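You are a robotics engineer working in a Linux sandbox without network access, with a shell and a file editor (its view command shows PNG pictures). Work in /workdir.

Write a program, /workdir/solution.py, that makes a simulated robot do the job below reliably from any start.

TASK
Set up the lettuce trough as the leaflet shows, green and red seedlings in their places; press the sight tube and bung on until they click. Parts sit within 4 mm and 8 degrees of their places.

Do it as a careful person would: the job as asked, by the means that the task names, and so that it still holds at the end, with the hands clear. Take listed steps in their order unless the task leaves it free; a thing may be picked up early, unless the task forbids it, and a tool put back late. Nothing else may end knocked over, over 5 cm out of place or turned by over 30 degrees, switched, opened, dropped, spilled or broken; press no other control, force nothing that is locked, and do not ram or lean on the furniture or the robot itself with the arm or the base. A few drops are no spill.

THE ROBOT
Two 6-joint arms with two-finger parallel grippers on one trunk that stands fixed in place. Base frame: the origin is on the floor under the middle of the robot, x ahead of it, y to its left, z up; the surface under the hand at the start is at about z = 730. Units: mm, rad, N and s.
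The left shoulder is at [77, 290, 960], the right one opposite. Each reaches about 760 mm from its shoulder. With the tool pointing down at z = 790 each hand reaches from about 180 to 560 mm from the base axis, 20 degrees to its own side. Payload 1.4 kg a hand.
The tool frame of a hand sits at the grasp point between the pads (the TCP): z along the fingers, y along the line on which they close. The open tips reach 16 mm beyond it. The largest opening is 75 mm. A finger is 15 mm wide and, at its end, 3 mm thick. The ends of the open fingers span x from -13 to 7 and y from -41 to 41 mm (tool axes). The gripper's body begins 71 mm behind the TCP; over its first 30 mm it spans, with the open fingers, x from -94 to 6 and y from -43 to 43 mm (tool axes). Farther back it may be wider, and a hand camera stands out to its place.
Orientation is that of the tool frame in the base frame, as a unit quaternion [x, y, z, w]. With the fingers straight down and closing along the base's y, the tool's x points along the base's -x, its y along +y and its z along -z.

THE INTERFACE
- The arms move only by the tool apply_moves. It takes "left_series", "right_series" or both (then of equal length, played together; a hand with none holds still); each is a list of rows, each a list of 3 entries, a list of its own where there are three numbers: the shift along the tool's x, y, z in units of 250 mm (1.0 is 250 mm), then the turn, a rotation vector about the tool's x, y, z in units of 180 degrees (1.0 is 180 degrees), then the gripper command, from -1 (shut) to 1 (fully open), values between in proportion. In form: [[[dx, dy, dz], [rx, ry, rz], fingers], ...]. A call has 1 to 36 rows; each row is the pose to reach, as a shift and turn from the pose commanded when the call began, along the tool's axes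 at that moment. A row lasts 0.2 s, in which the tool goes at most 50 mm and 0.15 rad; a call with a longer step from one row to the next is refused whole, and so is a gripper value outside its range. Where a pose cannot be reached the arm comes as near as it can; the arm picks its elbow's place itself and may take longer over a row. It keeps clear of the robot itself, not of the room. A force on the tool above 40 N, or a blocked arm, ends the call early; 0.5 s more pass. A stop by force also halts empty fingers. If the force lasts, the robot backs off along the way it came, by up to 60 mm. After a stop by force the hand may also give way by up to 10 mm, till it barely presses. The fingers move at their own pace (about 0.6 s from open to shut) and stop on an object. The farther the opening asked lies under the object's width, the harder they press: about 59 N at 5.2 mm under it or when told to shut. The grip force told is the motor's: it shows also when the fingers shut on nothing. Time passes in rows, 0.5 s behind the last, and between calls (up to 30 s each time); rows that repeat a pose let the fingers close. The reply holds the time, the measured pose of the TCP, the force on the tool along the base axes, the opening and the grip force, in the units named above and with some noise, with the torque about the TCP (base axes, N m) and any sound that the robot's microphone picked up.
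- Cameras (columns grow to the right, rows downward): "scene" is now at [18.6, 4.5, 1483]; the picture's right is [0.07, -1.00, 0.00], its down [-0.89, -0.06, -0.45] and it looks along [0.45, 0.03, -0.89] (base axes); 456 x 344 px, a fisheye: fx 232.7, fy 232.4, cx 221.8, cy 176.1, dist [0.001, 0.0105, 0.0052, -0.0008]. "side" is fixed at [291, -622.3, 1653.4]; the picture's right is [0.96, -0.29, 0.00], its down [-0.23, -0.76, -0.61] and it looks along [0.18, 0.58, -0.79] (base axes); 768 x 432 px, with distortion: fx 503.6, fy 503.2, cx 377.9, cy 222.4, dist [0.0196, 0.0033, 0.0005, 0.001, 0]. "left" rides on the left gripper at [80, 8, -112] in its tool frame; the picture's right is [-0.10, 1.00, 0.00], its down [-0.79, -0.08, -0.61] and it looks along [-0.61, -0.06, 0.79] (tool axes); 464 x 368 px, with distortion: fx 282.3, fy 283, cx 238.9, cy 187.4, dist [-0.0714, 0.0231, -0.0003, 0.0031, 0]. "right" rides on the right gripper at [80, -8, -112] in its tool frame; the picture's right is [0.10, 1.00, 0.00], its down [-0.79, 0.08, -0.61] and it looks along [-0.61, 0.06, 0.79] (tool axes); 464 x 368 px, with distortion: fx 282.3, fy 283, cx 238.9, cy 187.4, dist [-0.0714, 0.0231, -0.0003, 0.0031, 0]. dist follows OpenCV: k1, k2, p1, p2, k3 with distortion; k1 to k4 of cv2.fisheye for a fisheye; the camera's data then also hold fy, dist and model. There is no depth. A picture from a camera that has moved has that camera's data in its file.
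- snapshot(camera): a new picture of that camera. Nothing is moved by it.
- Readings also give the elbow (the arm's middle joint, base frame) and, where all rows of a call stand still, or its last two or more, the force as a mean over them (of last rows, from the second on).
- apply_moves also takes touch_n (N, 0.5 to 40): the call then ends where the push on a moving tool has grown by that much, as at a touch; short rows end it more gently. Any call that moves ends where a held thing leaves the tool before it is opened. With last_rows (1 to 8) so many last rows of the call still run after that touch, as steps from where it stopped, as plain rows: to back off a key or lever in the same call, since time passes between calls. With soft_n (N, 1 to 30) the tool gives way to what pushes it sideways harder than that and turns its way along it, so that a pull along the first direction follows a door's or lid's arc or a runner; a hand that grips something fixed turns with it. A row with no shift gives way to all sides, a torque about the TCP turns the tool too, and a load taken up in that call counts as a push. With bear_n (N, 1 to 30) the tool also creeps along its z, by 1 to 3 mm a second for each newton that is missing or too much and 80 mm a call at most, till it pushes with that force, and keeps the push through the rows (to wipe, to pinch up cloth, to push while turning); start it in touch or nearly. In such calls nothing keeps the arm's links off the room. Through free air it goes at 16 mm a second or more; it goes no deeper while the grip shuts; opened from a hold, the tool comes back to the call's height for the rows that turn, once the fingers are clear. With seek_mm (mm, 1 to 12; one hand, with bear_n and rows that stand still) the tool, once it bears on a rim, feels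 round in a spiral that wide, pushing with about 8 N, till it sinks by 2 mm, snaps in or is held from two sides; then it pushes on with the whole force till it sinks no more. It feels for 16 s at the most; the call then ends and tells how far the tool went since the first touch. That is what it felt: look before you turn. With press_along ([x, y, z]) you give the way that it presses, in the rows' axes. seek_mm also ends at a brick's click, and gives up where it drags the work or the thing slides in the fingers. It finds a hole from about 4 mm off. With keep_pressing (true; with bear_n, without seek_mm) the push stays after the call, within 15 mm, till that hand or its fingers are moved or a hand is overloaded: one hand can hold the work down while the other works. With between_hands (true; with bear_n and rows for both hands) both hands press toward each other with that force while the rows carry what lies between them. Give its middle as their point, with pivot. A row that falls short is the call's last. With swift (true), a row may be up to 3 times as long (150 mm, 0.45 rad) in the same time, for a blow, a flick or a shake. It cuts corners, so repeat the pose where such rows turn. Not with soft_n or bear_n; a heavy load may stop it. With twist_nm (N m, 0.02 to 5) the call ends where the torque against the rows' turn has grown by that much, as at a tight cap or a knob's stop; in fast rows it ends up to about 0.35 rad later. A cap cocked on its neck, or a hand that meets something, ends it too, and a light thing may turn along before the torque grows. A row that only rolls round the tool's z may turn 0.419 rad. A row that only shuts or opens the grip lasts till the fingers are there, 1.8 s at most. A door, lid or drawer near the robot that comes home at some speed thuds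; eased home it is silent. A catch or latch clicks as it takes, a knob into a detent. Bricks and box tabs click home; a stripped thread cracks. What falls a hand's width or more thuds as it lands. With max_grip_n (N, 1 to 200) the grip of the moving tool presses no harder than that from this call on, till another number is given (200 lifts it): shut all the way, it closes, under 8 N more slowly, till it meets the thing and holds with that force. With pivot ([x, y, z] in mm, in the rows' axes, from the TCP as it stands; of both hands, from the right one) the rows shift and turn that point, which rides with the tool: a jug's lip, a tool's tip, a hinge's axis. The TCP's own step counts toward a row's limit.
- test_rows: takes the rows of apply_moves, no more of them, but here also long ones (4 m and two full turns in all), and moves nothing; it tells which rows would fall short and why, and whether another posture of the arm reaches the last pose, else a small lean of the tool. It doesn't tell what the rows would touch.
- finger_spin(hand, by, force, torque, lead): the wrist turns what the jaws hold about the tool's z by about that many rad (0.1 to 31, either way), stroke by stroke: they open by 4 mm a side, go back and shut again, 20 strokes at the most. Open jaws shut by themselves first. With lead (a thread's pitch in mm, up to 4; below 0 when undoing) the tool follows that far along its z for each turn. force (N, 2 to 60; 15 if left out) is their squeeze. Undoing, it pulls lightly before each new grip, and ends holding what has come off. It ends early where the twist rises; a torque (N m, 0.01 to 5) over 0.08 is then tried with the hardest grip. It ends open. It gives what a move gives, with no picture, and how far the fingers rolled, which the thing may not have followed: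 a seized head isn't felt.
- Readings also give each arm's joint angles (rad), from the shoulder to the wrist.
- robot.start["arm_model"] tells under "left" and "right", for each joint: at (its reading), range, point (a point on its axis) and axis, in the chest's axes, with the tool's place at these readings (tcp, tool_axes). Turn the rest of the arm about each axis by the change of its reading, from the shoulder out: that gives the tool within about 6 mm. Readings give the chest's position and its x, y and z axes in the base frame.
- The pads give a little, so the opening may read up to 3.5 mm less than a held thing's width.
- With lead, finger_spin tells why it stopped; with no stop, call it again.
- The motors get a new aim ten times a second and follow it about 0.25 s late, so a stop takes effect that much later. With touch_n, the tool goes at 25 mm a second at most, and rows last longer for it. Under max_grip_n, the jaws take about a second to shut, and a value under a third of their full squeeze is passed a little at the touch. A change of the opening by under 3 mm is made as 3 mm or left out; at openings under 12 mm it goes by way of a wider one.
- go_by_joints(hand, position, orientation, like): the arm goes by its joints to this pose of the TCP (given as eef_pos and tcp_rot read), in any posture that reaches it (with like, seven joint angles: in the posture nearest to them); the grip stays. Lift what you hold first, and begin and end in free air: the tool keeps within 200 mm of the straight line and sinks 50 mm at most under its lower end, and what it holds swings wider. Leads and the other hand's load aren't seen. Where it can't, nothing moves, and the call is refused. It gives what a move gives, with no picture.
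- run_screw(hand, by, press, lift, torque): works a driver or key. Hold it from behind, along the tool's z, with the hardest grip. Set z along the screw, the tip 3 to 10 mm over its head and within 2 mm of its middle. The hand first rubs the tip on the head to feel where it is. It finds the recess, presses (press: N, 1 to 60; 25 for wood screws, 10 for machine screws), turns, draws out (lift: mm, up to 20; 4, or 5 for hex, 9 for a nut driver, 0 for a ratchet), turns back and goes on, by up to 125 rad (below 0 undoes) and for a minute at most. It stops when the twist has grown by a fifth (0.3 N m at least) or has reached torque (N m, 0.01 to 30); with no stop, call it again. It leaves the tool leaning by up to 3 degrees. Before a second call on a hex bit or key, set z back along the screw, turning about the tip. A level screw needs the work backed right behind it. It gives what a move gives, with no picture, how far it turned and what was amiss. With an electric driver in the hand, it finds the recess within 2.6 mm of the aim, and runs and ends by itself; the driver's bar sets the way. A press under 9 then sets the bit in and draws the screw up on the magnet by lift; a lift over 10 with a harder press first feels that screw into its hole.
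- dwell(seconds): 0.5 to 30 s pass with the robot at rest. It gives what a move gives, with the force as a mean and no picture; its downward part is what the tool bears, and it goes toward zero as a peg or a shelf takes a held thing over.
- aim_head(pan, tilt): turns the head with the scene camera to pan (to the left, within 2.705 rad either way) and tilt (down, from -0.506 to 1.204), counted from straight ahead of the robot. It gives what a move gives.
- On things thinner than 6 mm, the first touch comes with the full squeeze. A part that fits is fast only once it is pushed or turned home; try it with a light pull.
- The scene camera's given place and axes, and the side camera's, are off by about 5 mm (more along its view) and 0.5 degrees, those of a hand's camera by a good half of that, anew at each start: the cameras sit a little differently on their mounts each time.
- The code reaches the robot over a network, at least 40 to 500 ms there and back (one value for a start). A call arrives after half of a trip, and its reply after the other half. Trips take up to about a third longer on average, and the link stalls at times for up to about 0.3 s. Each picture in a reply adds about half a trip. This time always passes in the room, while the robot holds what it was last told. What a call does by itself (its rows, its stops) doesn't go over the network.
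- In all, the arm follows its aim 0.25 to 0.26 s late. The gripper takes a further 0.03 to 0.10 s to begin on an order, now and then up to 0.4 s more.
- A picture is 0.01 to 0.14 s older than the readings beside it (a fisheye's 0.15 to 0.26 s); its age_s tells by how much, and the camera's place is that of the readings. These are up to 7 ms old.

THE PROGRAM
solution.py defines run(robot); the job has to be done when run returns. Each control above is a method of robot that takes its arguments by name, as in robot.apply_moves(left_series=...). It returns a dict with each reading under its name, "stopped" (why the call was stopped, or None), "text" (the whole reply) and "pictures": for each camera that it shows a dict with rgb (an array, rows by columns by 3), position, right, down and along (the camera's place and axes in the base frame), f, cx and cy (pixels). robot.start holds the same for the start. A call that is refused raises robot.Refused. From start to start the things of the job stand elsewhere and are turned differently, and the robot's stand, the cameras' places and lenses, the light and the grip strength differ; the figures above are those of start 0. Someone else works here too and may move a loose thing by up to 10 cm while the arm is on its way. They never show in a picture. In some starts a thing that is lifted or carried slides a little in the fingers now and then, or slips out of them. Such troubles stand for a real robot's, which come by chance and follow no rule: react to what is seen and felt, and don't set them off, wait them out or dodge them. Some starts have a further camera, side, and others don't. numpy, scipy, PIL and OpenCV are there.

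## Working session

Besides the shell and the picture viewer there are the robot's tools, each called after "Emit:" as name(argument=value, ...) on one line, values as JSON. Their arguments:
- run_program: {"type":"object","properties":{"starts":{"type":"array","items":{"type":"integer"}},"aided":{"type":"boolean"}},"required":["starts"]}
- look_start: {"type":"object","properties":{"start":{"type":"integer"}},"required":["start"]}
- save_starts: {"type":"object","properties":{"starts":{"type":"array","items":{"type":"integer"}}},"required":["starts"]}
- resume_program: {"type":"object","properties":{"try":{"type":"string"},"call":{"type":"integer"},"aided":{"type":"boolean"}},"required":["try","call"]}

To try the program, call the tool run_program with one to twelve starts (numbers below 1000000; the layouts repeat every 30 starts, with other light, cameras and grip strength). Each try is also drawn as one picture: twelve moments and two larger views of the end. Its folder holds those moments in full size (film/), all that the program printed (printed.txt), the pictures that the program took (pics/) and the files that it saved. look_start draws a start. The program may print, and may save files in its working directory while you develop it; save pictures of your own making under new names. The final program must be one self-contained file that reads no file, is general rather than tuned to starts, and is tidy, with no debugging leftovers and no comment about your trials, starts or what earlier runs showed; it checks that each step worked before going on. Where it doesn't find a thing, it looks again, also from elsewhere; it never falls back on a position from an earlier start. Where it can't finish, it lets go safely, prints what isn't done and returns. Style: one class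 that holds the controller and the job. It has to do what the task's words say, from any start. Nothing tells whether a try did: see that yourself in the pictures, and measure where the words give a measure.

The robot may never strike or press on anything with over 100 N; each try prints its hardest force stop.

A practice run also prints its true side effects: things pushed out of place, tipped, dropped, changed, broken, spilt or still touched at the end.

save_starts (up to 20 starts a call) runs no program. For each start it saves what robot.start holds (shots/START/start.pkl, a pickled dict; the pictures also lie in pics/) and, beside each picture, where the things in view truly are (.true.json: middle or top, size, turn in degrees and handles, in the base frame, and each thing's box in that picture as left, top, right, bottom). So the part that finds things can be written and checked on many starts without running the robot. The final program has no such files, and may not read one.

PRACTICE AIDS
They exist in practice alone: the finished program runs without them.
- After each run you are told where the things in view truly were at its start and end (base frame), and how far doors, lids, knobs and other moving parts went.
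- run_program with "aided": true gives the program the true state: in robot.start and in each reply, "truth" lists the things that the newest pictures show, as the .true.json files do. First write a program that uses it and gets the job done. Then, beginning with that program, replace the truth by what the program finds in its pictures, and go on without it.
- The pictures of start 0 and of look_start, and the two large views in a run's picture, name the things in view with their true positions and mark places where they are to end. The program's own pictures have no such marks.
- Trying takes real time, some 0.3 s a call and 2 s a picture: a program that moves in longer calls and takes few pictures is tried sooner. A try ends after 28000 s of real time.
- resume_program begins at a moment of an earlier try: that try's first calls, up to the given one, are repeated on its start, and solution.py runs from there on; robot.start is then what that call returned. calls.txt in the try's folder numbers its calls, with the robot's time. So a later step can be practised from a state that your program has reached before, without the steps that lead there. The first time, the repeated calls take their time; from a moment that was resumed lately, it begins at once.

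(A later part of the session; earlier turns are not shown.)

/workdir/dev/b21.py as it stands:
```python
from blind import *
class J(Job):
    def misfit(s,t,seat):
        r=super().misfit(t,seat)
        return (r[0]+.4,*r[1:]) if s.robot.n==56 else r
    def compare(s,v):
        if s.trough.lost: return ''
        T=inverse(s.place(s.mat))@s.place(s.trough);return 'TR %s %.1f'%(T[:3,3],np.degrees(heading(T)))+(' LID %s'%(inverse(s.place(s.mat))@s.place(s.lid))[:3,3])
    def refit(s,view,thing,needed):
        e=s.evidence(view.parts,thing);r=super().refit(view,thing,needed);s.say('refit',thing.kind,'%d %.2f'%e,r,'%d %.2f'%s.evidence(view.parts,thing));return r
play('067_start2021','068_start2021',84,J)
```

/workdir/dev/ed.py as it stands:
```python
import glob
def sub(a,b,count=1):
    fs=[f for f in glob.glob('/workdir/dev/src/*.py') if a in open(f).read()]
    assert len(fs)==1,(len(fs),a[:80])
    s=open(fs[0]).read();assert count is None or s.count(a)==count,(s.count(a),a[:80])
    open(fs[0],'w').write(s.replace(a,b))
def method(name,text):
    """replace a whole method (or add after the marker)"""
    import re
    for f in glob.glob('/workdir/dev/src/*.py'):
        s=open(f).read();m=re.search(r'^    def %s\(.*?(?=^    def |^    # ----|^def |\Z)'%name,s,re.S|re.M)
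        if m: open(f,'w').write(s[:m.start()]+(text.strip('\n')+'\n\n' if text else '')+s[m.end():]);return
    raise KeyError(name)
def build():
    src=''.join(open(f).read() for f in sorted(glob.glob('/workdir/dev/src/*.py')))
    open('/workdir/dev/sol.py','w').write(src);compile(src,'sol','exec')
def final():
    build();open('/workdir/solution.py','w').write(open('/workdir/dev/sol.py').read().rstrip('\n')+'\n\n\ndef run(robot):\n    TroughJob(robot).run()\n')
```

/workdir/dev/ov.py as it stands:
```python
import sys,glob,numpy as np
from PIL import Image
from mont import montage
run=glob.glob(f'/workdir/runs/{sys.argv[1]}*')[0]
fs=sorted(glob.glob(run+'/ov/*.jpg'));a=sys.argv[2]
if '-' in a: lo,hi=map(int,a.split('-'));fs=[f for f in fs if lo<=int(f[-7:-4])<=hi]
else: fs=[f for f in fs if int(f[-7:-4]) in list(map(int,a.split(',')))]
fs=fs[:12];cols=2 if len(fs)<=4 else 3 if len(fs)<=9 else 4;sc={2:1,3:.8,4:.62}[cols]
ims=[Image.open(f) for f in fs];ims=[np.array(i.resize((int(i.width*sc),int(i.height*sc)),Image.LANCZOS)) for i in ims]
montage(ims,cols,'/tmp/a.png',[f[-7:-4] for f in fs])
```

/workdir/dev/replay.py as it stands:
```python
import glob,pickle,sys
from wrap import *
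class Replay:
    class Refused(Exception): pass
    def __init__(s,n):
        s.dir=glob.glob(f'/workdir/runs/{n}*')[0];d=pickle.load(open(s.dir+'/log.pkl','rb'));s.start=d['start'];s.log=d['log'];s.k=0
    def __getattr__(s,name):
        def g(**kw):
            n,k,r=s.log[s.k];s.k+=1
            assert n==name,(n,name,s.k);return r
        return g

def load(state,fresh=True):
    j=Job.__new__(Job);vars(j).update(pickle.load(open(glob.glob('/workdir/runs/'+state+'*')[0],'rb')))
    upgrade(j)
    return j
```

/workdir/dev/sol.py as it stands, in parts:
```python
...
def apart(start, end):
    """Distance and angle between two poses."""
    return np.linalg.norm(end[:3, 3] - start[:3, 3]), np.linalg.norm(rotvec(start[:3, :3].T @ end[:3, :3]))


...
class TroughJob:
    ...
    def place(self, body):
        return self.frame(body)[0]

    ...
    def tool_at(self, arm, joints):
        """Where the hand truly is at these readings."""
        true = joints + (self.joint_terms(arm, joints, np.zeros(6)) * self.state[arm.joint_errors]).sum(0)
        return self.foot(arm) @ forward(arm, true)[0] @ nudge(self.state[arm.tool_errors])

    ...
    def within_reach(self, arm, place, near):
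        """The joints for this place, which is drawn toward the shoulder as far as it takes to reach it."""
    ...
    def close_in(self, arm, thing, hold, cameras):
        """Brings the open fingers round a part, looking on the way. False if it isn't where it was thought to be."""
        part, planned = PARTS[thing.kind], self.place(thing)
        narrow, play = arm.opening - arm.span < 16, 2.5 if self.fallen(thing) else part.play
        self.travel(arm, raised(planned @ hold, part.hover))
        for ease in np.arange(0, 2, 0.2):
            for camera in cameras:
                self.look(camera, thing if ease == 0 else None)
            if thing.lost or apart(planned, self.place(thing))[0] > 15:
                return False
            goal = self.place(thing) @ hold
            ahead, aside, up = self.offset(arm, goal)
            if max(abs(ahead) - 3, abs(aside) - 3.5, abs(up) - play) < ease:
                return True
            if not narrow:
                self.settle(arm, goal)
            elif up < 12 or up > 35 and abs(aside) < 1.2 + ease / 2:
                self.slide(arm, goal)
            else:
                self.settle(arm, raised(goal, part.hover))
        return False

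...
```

View /workdir/runs/067_start2030/film.png

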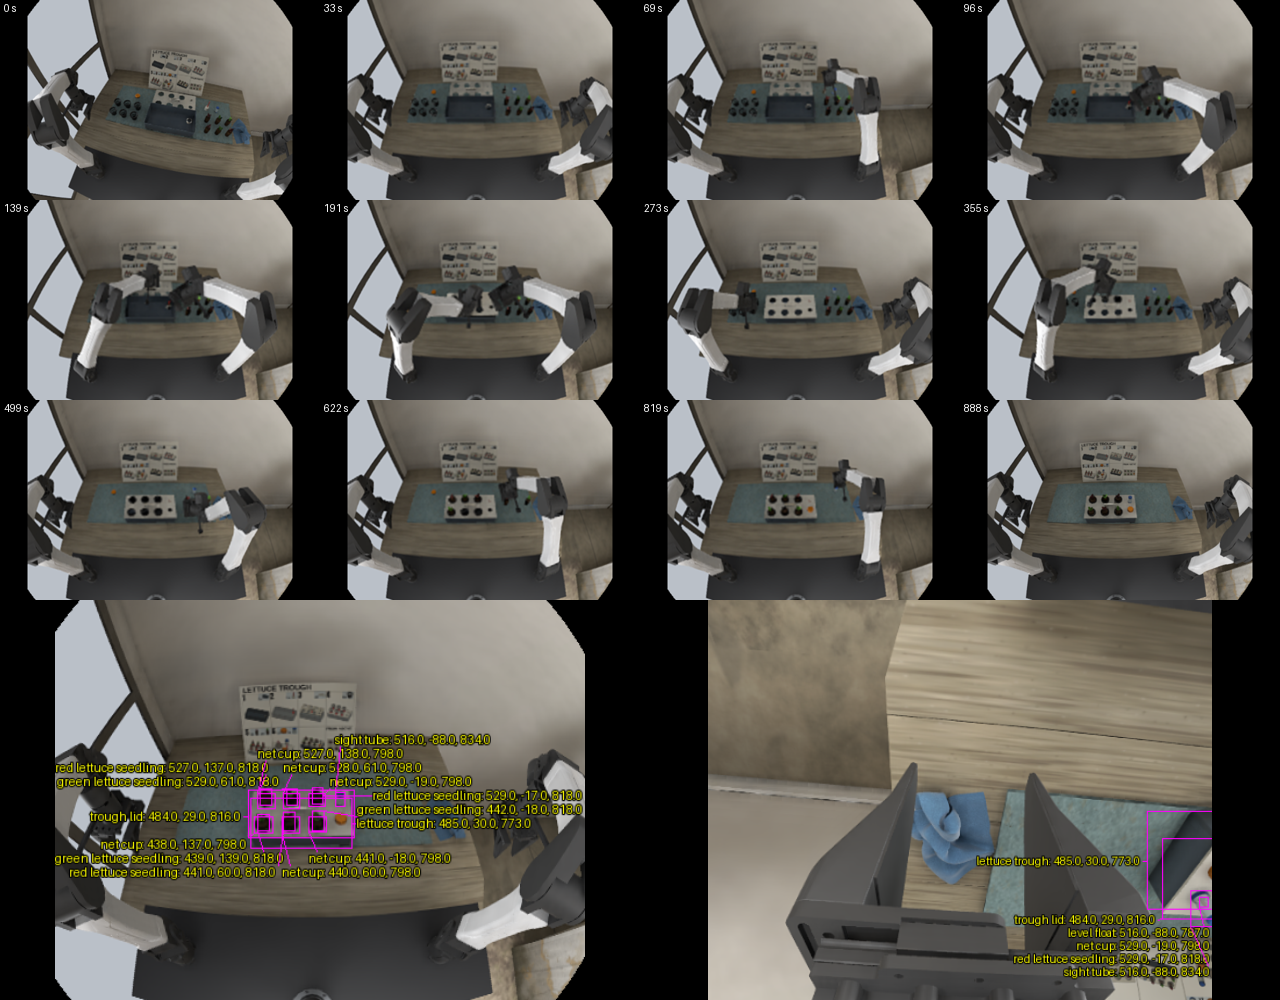

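```bash
cd /workdir/dev; python3 ov.py b067_start2030 49,50,91,92,94,95,97,98,103; sed -n '/#110 t205 misfit/,$p' /workdir/runs/b067_start2030/trace.txt | cut -c1-170; sed -n 88,125p /workdir/runs/067_start2030/calls.txt | tr '\n' ';'; cat src/40_move.py
```

```text
#110 t205 misfit lid [ 3.1 -1.3 37.9] lean 0.7 yaw 0.2
#111 t208 settle left off [2.8 0.8 1.6] ang 0.5 lag [[-7, -35, -15, -23, -14, -10], [9, 20, 23, 15, 20, 17]]
#112 t208 look right jump [ 0.   0.1 -0.1] 0.0 trou85:0.64 lid160:0.99 tube4:0.75 fing35:0.80 fing66:0.89 
#113 t208 look left jump [ 0.  -0.1  0. ] 0.0 trou14:0.71 floa25:0.76 lid178:0.83 
#113 t208 misfit lid [ 2.8  0.7 35.5] lean 0.4 yaw 0.2
ASSERT ('DIVERGED', ['115', '212.0', 's', 'snapshot'], 'go_by_joints')
88 174.5 s snapshot;89 175.1 s snapshot;90 178.2 s apply_moves;91 178.4 s snapshot;92 179.1 s snapshot;93 182.1 s apply_moves;94 182.3 s snapshot;95 182.8 s snapshot;96 191.2 s apply_moves;97 191.4 s snapshot;98 191.9 s snapshot;99 194.7 s apply_moves;100 194.9 s snapshot;101 195.4 s snapshot;102 198.2 s apply_moves;103 198.4 s snapshot;104 198.9 s snapshot;105 201.6 s apply_moves;106 201.8 s snapshot;107 202.3 s snapshot;108 205.1 s apply_moves;109 205.2 s snapshot;110 205.7 s snapshot;111 208.4 s apply_moves;112 208.6 s snapshot;113 209.1 s snapshot;114 211.8 s apply_moves;115 212.0 s snapshot;116 212.4 s snapshot;117 220.9 s apply_moves;118 221.1 s snapshot;119 221.6 s snapshot;120 225.2 s apply_moves;121 225.4 s snapshot;122 225.9 s snapshot;123 228.6 s apply_moves;124 231.8 s apply_moves;125 232.0 s snapshot;    # ---- Moving

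    def note(self, reply):
        self.reading = reply
        self.snapped |= any(line.startswith("heard") and ("snap" in line or "click" in line)
                            for line in reply["text"].splitlines())
        for arm in (self.left, self.right):
            axes = Rotation.from_quat(reply[arm.side + "_tcp_rot"]).as_matrix()
            rough = np.array(reply[arm.side + "_joint angles"])[JOINTS]
            arm.joints = backward(arm, pose(reply[arm.side + "_eef_pos"], axes), rough)[0]
            arm.width, arm.squeeze = reply[arm.side + "_gripper_width"], reply[arm.side + "_grasp_force"]

    def send(self, arm, commands, give=40, **options):
        """Runs through commanded tool poses, one a row where the steps allow.

        False if the call was stopped, or if the hand ends farther than give (mm) from its command.
        """
        poses = []
        for start, end in zip([arm.command] + commands, commands):
            distance, angle = apart(start, end)
            count = 1 + int(max(distance / 48, angle / 0.145))
            poses += [between(start, end, (k + 1) / count) for k in range(count)]
        while poses:
            steps = [inverse(arm.command) @ place for place in poses[:36]]
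            rows = [[(step[:3, 3] / 250).tolist(), (rotvec(step[:3, :3]) / np.pi).tolist(),
                     2 * arm.opening / WIDEST - 1] for step in steps]
            self.note(self.robot.apply_moves(**{arm.side + "_series": rows}, **options))
            if self.reading["stopped"]:
                for either in (self.left, self.right):
                    either.command = forward(either, either.joints)[0]
                return False
            arm.command, poses = poses[len(steps) - 1], poses[36:]
            if apart(arm.command, forward(arm, arm.joints)[0])[0] > give:
                self.go_by_joints(arm, raised(forward(arm, arm.joints)[0], 15))
                return False
        return True

    def go_by_joints(self, arm, command):
        """Goes to a pose given outright, so that the commanded pose is known afterwards."""
        self.note(self.robot.go_by_joints(hand=arm.side, position=command[:3, 3].tolist(),
                                          orientation=Rotation.from_matrix(command[:3, :3]).as_quat().tolist(),
                                          like=list(self.reading[arm.side + "_joint angles"])))
        arm.command = command

    def joints_for(self, arm, place, near, spare=0.05):
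        """The readings at which the hand truly is at this place, or None unless each joint has that much to spare."""
        goal = inverse(self.foot(arm)) @ place @ inverse(nudge(self.state[arm.tool_errors]))
        true, miss = backward(arm, goal, near)
        joints = true - (self.joint_terms(arm, near, np.zeros(6)) * self.state[arm.joint_errors]).sum(0)
        joints = true - (self.joint_terms(arm, joints, np.zeros(6)) * self.state[arm.joint_errors]).sum(0)
        inside = (joints > arm.lowest + spare).all() and (joints < arm.highest - spare).all()
        return joints if miss < 0.5 and inside and joints[2] > STRAIGHTEST_ELBOW else None

    def tool_at(self, arm, joints):
        """Where the hand truly is at these readings."""
        true = joints + (self.joint_terms(arm, joints, np.zeros(6)) * self.state[arm.joint_errors]).sum(0)
        return self.foot(arm) @ forward(arm, true)[0] @ nudge(self.state[arm.tool_errors])

    def reaches(self, arm, place, spare=0.05):
        return self.joints_for(arm, place, MID_POSTURE, spare) is not None

    def within_reach(self, arm, place, near):
        """The joints for this place, which is drawn toward the shoulder as far as it takes to reach it."""
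        inward = 4 * unit((arm.points[1] - place[:3, 3]) * [1, 1, 0])
        for steps in range(40):
            joints = self.joints_for(arm, pose(steps * inward) @ place, near)
            if joints is not None:
                return joints
        raise RuntimeError(f"the {arm.side} hand can't reach {place[:3, 3].round()}")

    def follow(self, arm, path, push=None, **options):
        """Moves through joint readings. The commands lead by what friction takes, and ease off at the end.

        A push (N) is a force that the hand keeps up on the way; without one, the lags are learnt from the result.
        """
        anchor, lead, stroke, idle, commands = arm.joints, np.zeros(6), np.zeros(6), np.zeros(6), []
        middle, half = arm.lag.mean(0), (arm.lag[1] - arm.lag[0]) / 2
        force = np.array([0, 0, PARTS[arm.held.kind].weight if arm.held else 0]) + (0 if push is None else push)
        for joints in path:
            step = np.where(abs(joints - anchor) > 0.002, joints - anchor, 0)
            stroke = np.where((step != 0) & (step * lead <= 0), 0, stroke) + abs(step)
            lead, idle = np.where(step != 0, np.sign(step), lead), np.where(step != 0, 0, idle + 1)
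            anchor = anchor + step
            tool, points, axes = forward(arm, joints)
            rest = joints + middle + np.cross(axes, carry(tool, FINGERTIP) - points) @ force / STIFFNESS
            commands.append(rest + lead * half)
        arm.way = np.where(lead == 0, arm.way, lead)
        if not self.send(arm, [forward(arm, joints)[0] for joints in commands + commands[-1:] * 2 + [rest]], **options):
            return False
        if push is None:
            clean, slots = (stroke > 0.9 * RUN_UP) & (idle < 2), ((lead > 0).astype(int), np.arange(6))
            arm.strokes[slots] += clean
            miss = np.clip(path[-1] - arm.joints, -0.015, 0.015)
            arm.lag[slots] += clean * miss / np.minimum(arm.strokes[slots] + 3, 12)
        return True

    def settle(self, arm, goal):
        """Comes down on a place exactly: each joint that has to move ends on a stroke too long to stick in."""
        height = np.clip(self.place(arm)[2, 3] - goal[2, 3], 14, 70)
        above = self.within_reach(arm, raised(goal, height), arm.joints)
        end = self.within_reach(arm, goal, arm.joints)
        sinks, backlash = abs(end - above) > 0.004, self.state[arm.joint_errors[3]]
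        way = np.sign(np.where(sinks, end - above, end - arm.joints))
        right = ~sinks & (abs(end - arm.way * backlash - arm.joints) < 0.0012)
        end = np.where(right, arm.joints, end - way * backlash)
        start = np.where(right, end, end - way * np.maximum(abs(end - above), RUN_UP))
        path = [(arm.joints + start) / 2, start, start] + list(np.linspace(start, end, 3 + int(height / 14))[1:])
        return self.follow(arm, path)

    def slide(self, arm, goal, pace=12.0, push=None):
        """Moves the hand straight to a place, by pace (mm) a row."""
        start, path = self.place(arm), [arm.joints]
        count = 1 + int(apart(start, goal)[0] / pace)
        for k in range(count):
            path.append(self.within_reach(arm, between(start, goal, (k + 1) / count), path[-1]))
        way = np.where(abs(path[-1] - arm.joints) > 0.004, np.sign(path[-1] - arm.joints), arm.way)
        return self.follow(arm, [joints - way * self.state[arm.joint_errors[3]] for joints in path[1:]], push)

    def obstacles(self, *spared):
        return [(inverse(self.place(thing)), piece) for thing in self.known() if thing not in spared
                and not thing.parent.side for piece in thing.form.solids if thing is self.mat or not piece.hollow]

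    def clearance(self, obstacles, balls, place):
        """The least gap between balls that ride with a place and the bare table or the obstacles."""
        points = carry(place, balls[:, :3])
        gap = (points[:, 2] - balls[:, 3]).min() - self.place(self.table)[2, 3] + MAT_THICKNESS
        for into, piece in obstacles:
            if gap < 0:
                break
            local = carry(into, points)
            near = np.linalg.norm(local - piece.centre, axis=1) - balls[:, 3] < piece.radius + 25
            if near.any():
                gap = min(gap, (outside(piece, local[near]) - balls[near, 3]).min())
        return gap

    def route(self, arm, goal, margin):
        """Joints for a way up, across at the lowest height that is clear of everything, and down to goal."""
        start, obstacles, balls = self.place(arm), self.obstacles(), hand_cloud(max(arm.opening, arm.width))
        balls[:, 3] = np.maximum(balls[:, 3], 0)
        if arm.held:
            points = lattice(np.linspace(-82, 82, 15), np.linspace(-152, 152, 27), [0]) if arm.held is self.lid \
                else np.vstack([piece.points[::2] for piece in arm.held.form.solids])
            points = carry(inverse(start) @ self.place(arm.held), points)
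            balls = np.vstack([balls, np.c_[points, np.zeros(len(points))]])
        for level in min(start[2, 3], goal[2, 3]) + np.arange(0, 200, 10):
            rise, fall = self.climb(arm, start, arm.joints, level), self.climb(arm, goal, MID_POSTURE, level)
            ends = [self.tool_at(arm, joints[-1]) for joints in (rise, fall)]
            (distance, angle), turns = apart(*ends), abs(fall[-1] - rise[-1])
            # The links swing on when shoulder and elbow brake hard, so these speed up and slow down gently.
            count = 3 + int(max(distance / 26, angle / 0.08, turns.max() / 0.11, 18 * np.sqrt(turns[:3].max())))
            shares = (1 - np.cos(np.linspace(0, np.pi, count))) / 2
            across = [rise[-1] + share * (fall[-1] - rise[-1]) for share in shares]
            if all(self.clearance(obstacles, balls, self.tool_at(arm, joints)) > margin for joints in across):
                break
        return rise[1:] + across + fall[::-1]

    def climb(self, arm, place, near, level):
        """Joints from a place straight up to a level, or as high as the arm gets."""
        height, path = max(level - place[2, 3], 0), [self.within_reach(arm, place, near)]
        with suppress(RuntimeError):
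            for up in np.linspace(0, height, 2 + int(height / 20))[1:]:
                path.append(self.within_reach(arm, raised(place, up), path[-1]))
        return path

    def travel(self, arm, goal):
        """Goes to a place; after a stop, by a higher way. It ends early where the part in the hand is gone."""
        for margin in np.array([30, 40, 55, 55]) + 100 * (self.trough.lost or self.lid.lost):
            arrived = self.follow(arm, self.route(arm, goal, margin))
            if arrived or arm.held and not self.grips(arm):
                return
        raise RuntimeError(f"the way of the {arm.side} hand is blocked")

    def set_fingers(self, arm, opening, grip=200):
        arm.opening = opening
        return self.send(arm, [arm.command] * 2, max_grip_n=grip)

    def arms_for(self, point):
        """Both arms, first the one that is better placed for this point."""
        return (self.left, self.right) if point[1] > -100 else (self.right, self.left)

    def bearing(self, arm, point):
        return np.arctan2(*(point[:2] - arm.points[0, :2])[::-1])

    def viewpoint(self, arm, point, distance, slope, yaw=None):
        """The place of the hand from which its camera sees a point just below the fingertips."""
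        axes = hand_axes(self.bearing(arm, point) if yaw is None else yaw, 1.1 - slope)
        return pose(point - axes @ (arm.camera.base[:3, 3] + distance * np.array([-0.45, 0, 0.89])), axes)

    def rest_place(self, arm):
        return pose([260, arm.sign * 450, self.place(self.table)[2, 3] + 240], hand_axes(0, 0))

    def park(self, arm):
        if apart(self.place(arm), self.rest_place(arm))[0] > 60:
            self.travel(arm, self.rest_place(arm))

    def wake(self):
        """Takes both hands out of the head's view."""
        for arm in (self.left, self.right):
            self.go_by_joints(arm, self.rest_place(arm))
            self.look(arm.camera)
```

View /tmp/a.png

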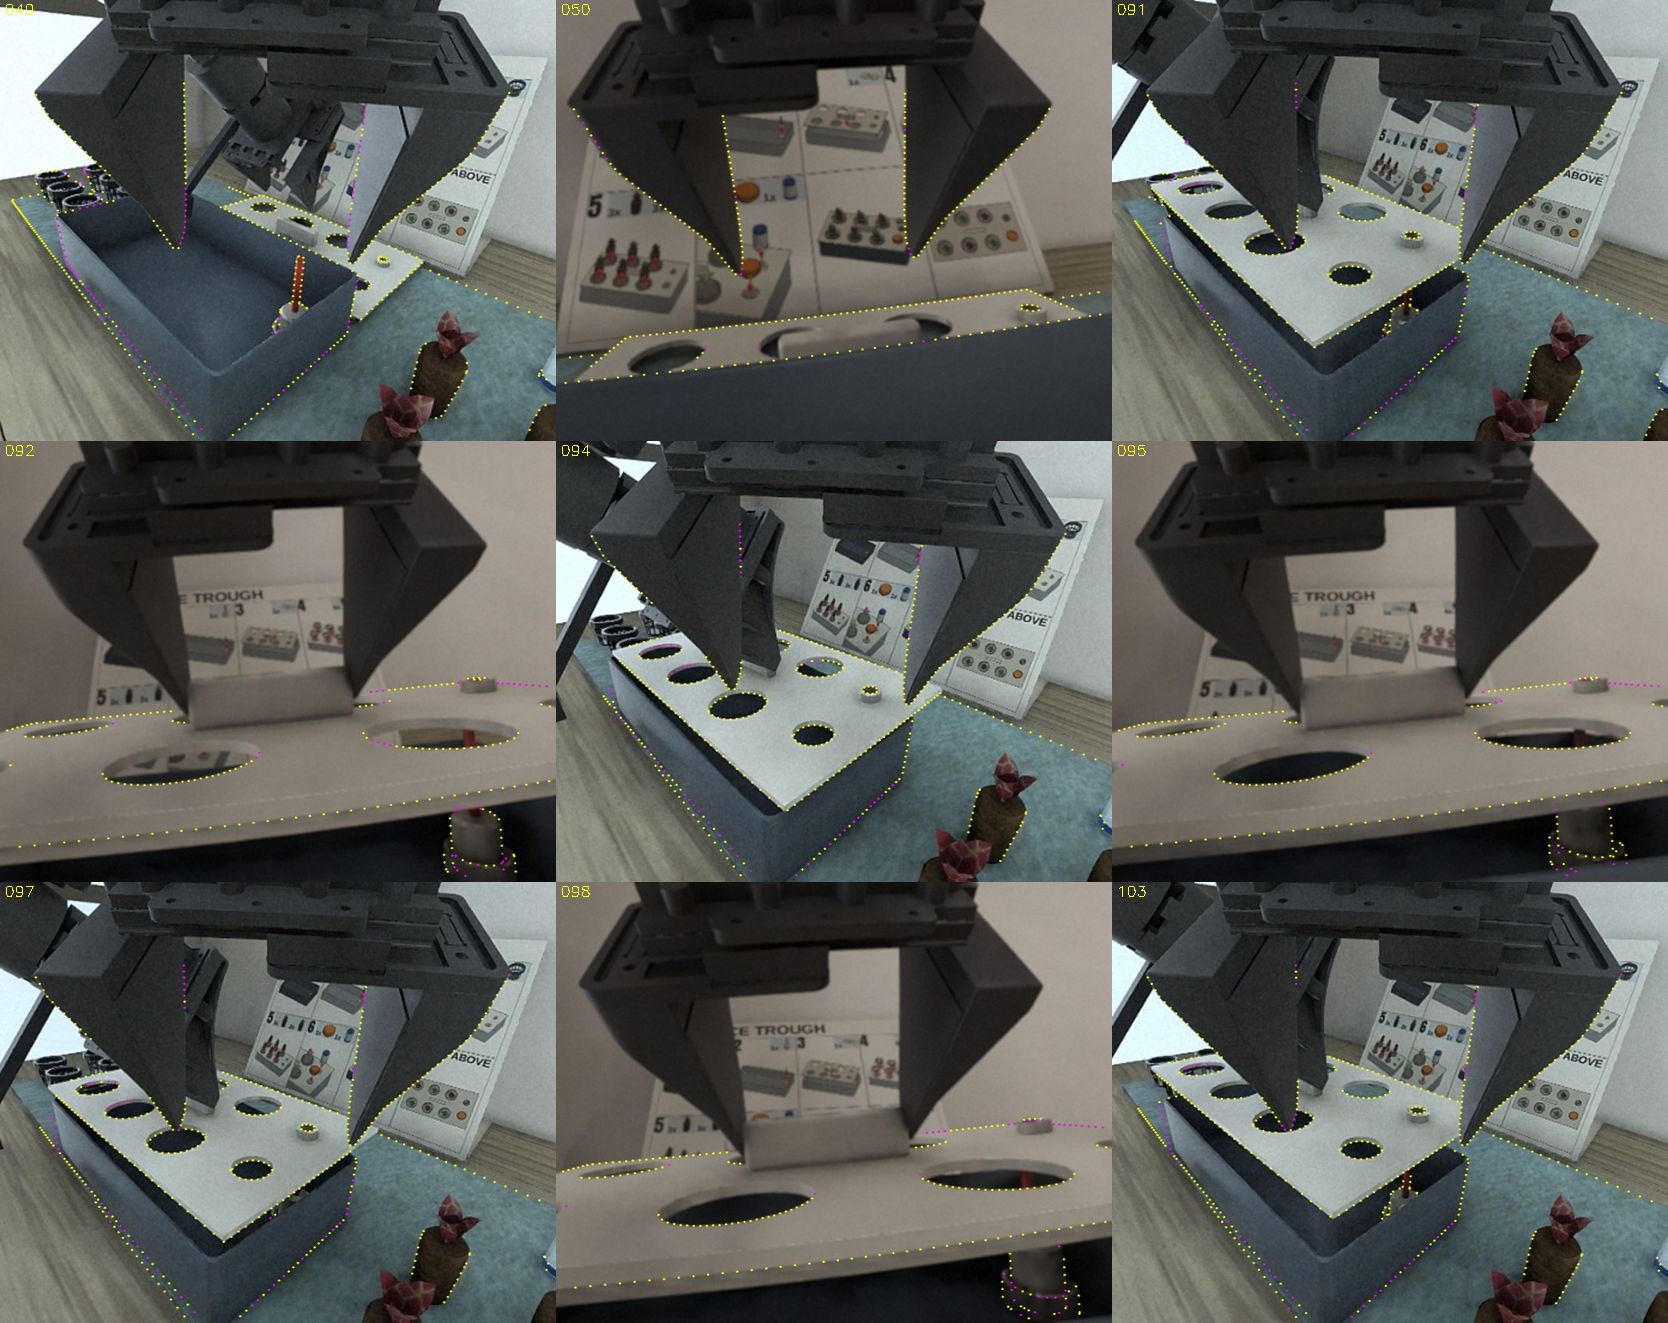

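```bash
cd /workdir/dev; python3 - <<'E'
from ed import *
sub('''        """Brings the open fingers round a part, looking on the way. False if it isn't where it was thought to be."""
''','''        """Brings the open fingers round a part, looking on the way. False if the hold has to be planned anew."""
''')
sub('''            if thing.lost or apart(planned, self.place(thing))[0] > 15:
                return False
            goal = self.place(thing) @ hold
''','''            goal = self.place(thing) @ hold
            if thing.lost or apart(planned, self.place(thing))[0] > 15 or \\
                    apart(self.tool_at(arm, self.within_reach(arm, goal, arm.joints)), goal)[0] > 6:
                return False
''')
final()
E
export OMP_NUM_THREADS=1 OPENBLAS_NUM_THREADS=1; python3 b21.py & python3 blind.py 067_start2017 068_start2017 56; wait; grep -E "^#(4[6-9]|5[0-9]) |ASSERT" /workdir/runs/b067_start2021/trace.txt | cut -c1-210; echo; grep -E "^#(4[6-9]|5[0-9]) |ASSERT" /workdir/runs/b067_start2017/trace.txt | cut -c1-170
```

```text
#46 t119 look right jump [ 0.1 -0.3  0.4] 0.0 lid163:1.00 fing36:0.89 fing65:1.00 TR [-85.5   0.8   0. ] 0.0 LID [-85.2   5.6  98.2]
#47 t119 look left jump [0.3 0.1 0.1] 0.1 lid178:0.95 TR [-85.5   0.8   0. ] 0.0 LID [-84.9   5.8  98.3]
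#47 t119 misfit lid [ 0.6  5.  36.8] lean 0.2 yaw 0.0
#48 t124 settle left off [1.2 0.3 1.2] ang 0.4 lag [[-8, -24, -15, -17, -12, -11], [8, 23, 19, 15, 13, 12]]
#49 t124 look right jump [ 0.1 -0.   0. ] 0.0 lid163:0.99 fing36:0.86 fing65:1.00 TR [-85.5   0.8   0. ] 0.0 LID [-83.8   1.   96.9]
#50 t124 look left jump [0.2 0.  0.1] 0.0 lid179:0.98 TR [-85.5   0.8   0. ] 0.0 LID [-83.7   1.1  97. ]
#50 t124 misfit lid [ 1.8  0.2 35.5] lean 0.4 yaw -0.2
#51 t128 slide left off [ 4.3 -0.5  6. ] F [0, 0, 0] w 69.3
#52 t128 look right jump [0.  0.  0.4] 0.0 lid191:0.95 fing35:0.74 fing65:1.00 TR [-85.4   0.8   0. ] -0.0 LID [-80.1   0.1  67.8]
#53 t128 look left jump [0. 0. 0.] 0.0 lid170:1.00 TR [-85.4   0.8   0. ] -0.0 LID [-80.1   0.1  67.8]
#53 t128 misfit lid [ 5.3 -0.7  6.3] lean 1.2 yaw 0.2
#54 t138 rubbed
#55 t138 look right jump [ 0.2 -0.1  0.2] 0.0 lid197:0.96 fing34:0.71 fing65:1.00 TR [-85.4   0.8   0. ] -0.0 LID [-86.1   1.8  62.2]
#56 t138 look left jump [ 0.1  0.1 -0.1] 0.0 lid172:1.00 TR [-85.4   0.8   0. ] -0.0 LID [-86.1   1.9  62.1]
#56 t138 misfit lid [-0.7  1.1  0.6] lean 0.4 yaw 0.1
ASSERT ('DIVERGED', ['57', '142.0', 's', 'apply_moves'], 'snapshot')

#46 t102 look left jump [ 0.   0.2 -1.4] 0.1  
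#47 t111 travel left [487.8  40.9 870.3] off [ 0.9 -0.   0.6] w 69.3
#48 t111 look right jump [ 0.  -0.2  0.6] 0.0 trou85:0.75 lid164:0.99 fing38:0.76 fing67:0.81 
#49 t111 look left jump [-0.3  0.2  0.4] 0.3 floa13:0.31 lid171:0.97 
#49 t111 misfit lid [-0.2  0.6 37.5] lean 0.6 yaw -0.3
#50 t114 slide left off [ 4.8 -2.9  6.2] F [0, 0, 0] w 69.3
#51 t114 look right jump [ 0.1 -0.1  0. ] 0.0 trou74:0.70 lid197:0.97 fing36:0.69 fing67:0.85 
ASSERT ('DIVERGED', 52, 'scene', 'left')
```

```bash
cd /workdir; cp solution.py dev/bak/solution_v4.py; tail -5 solution.py; grep -c "" solution.py; awk 'length>120' solution.py | wc -l
```

```text
        print("not done: " + ", ".join(missing) if missing else "the trough is set up")


def run(robot):
    TroughJob(robot).run()
1594
0
```

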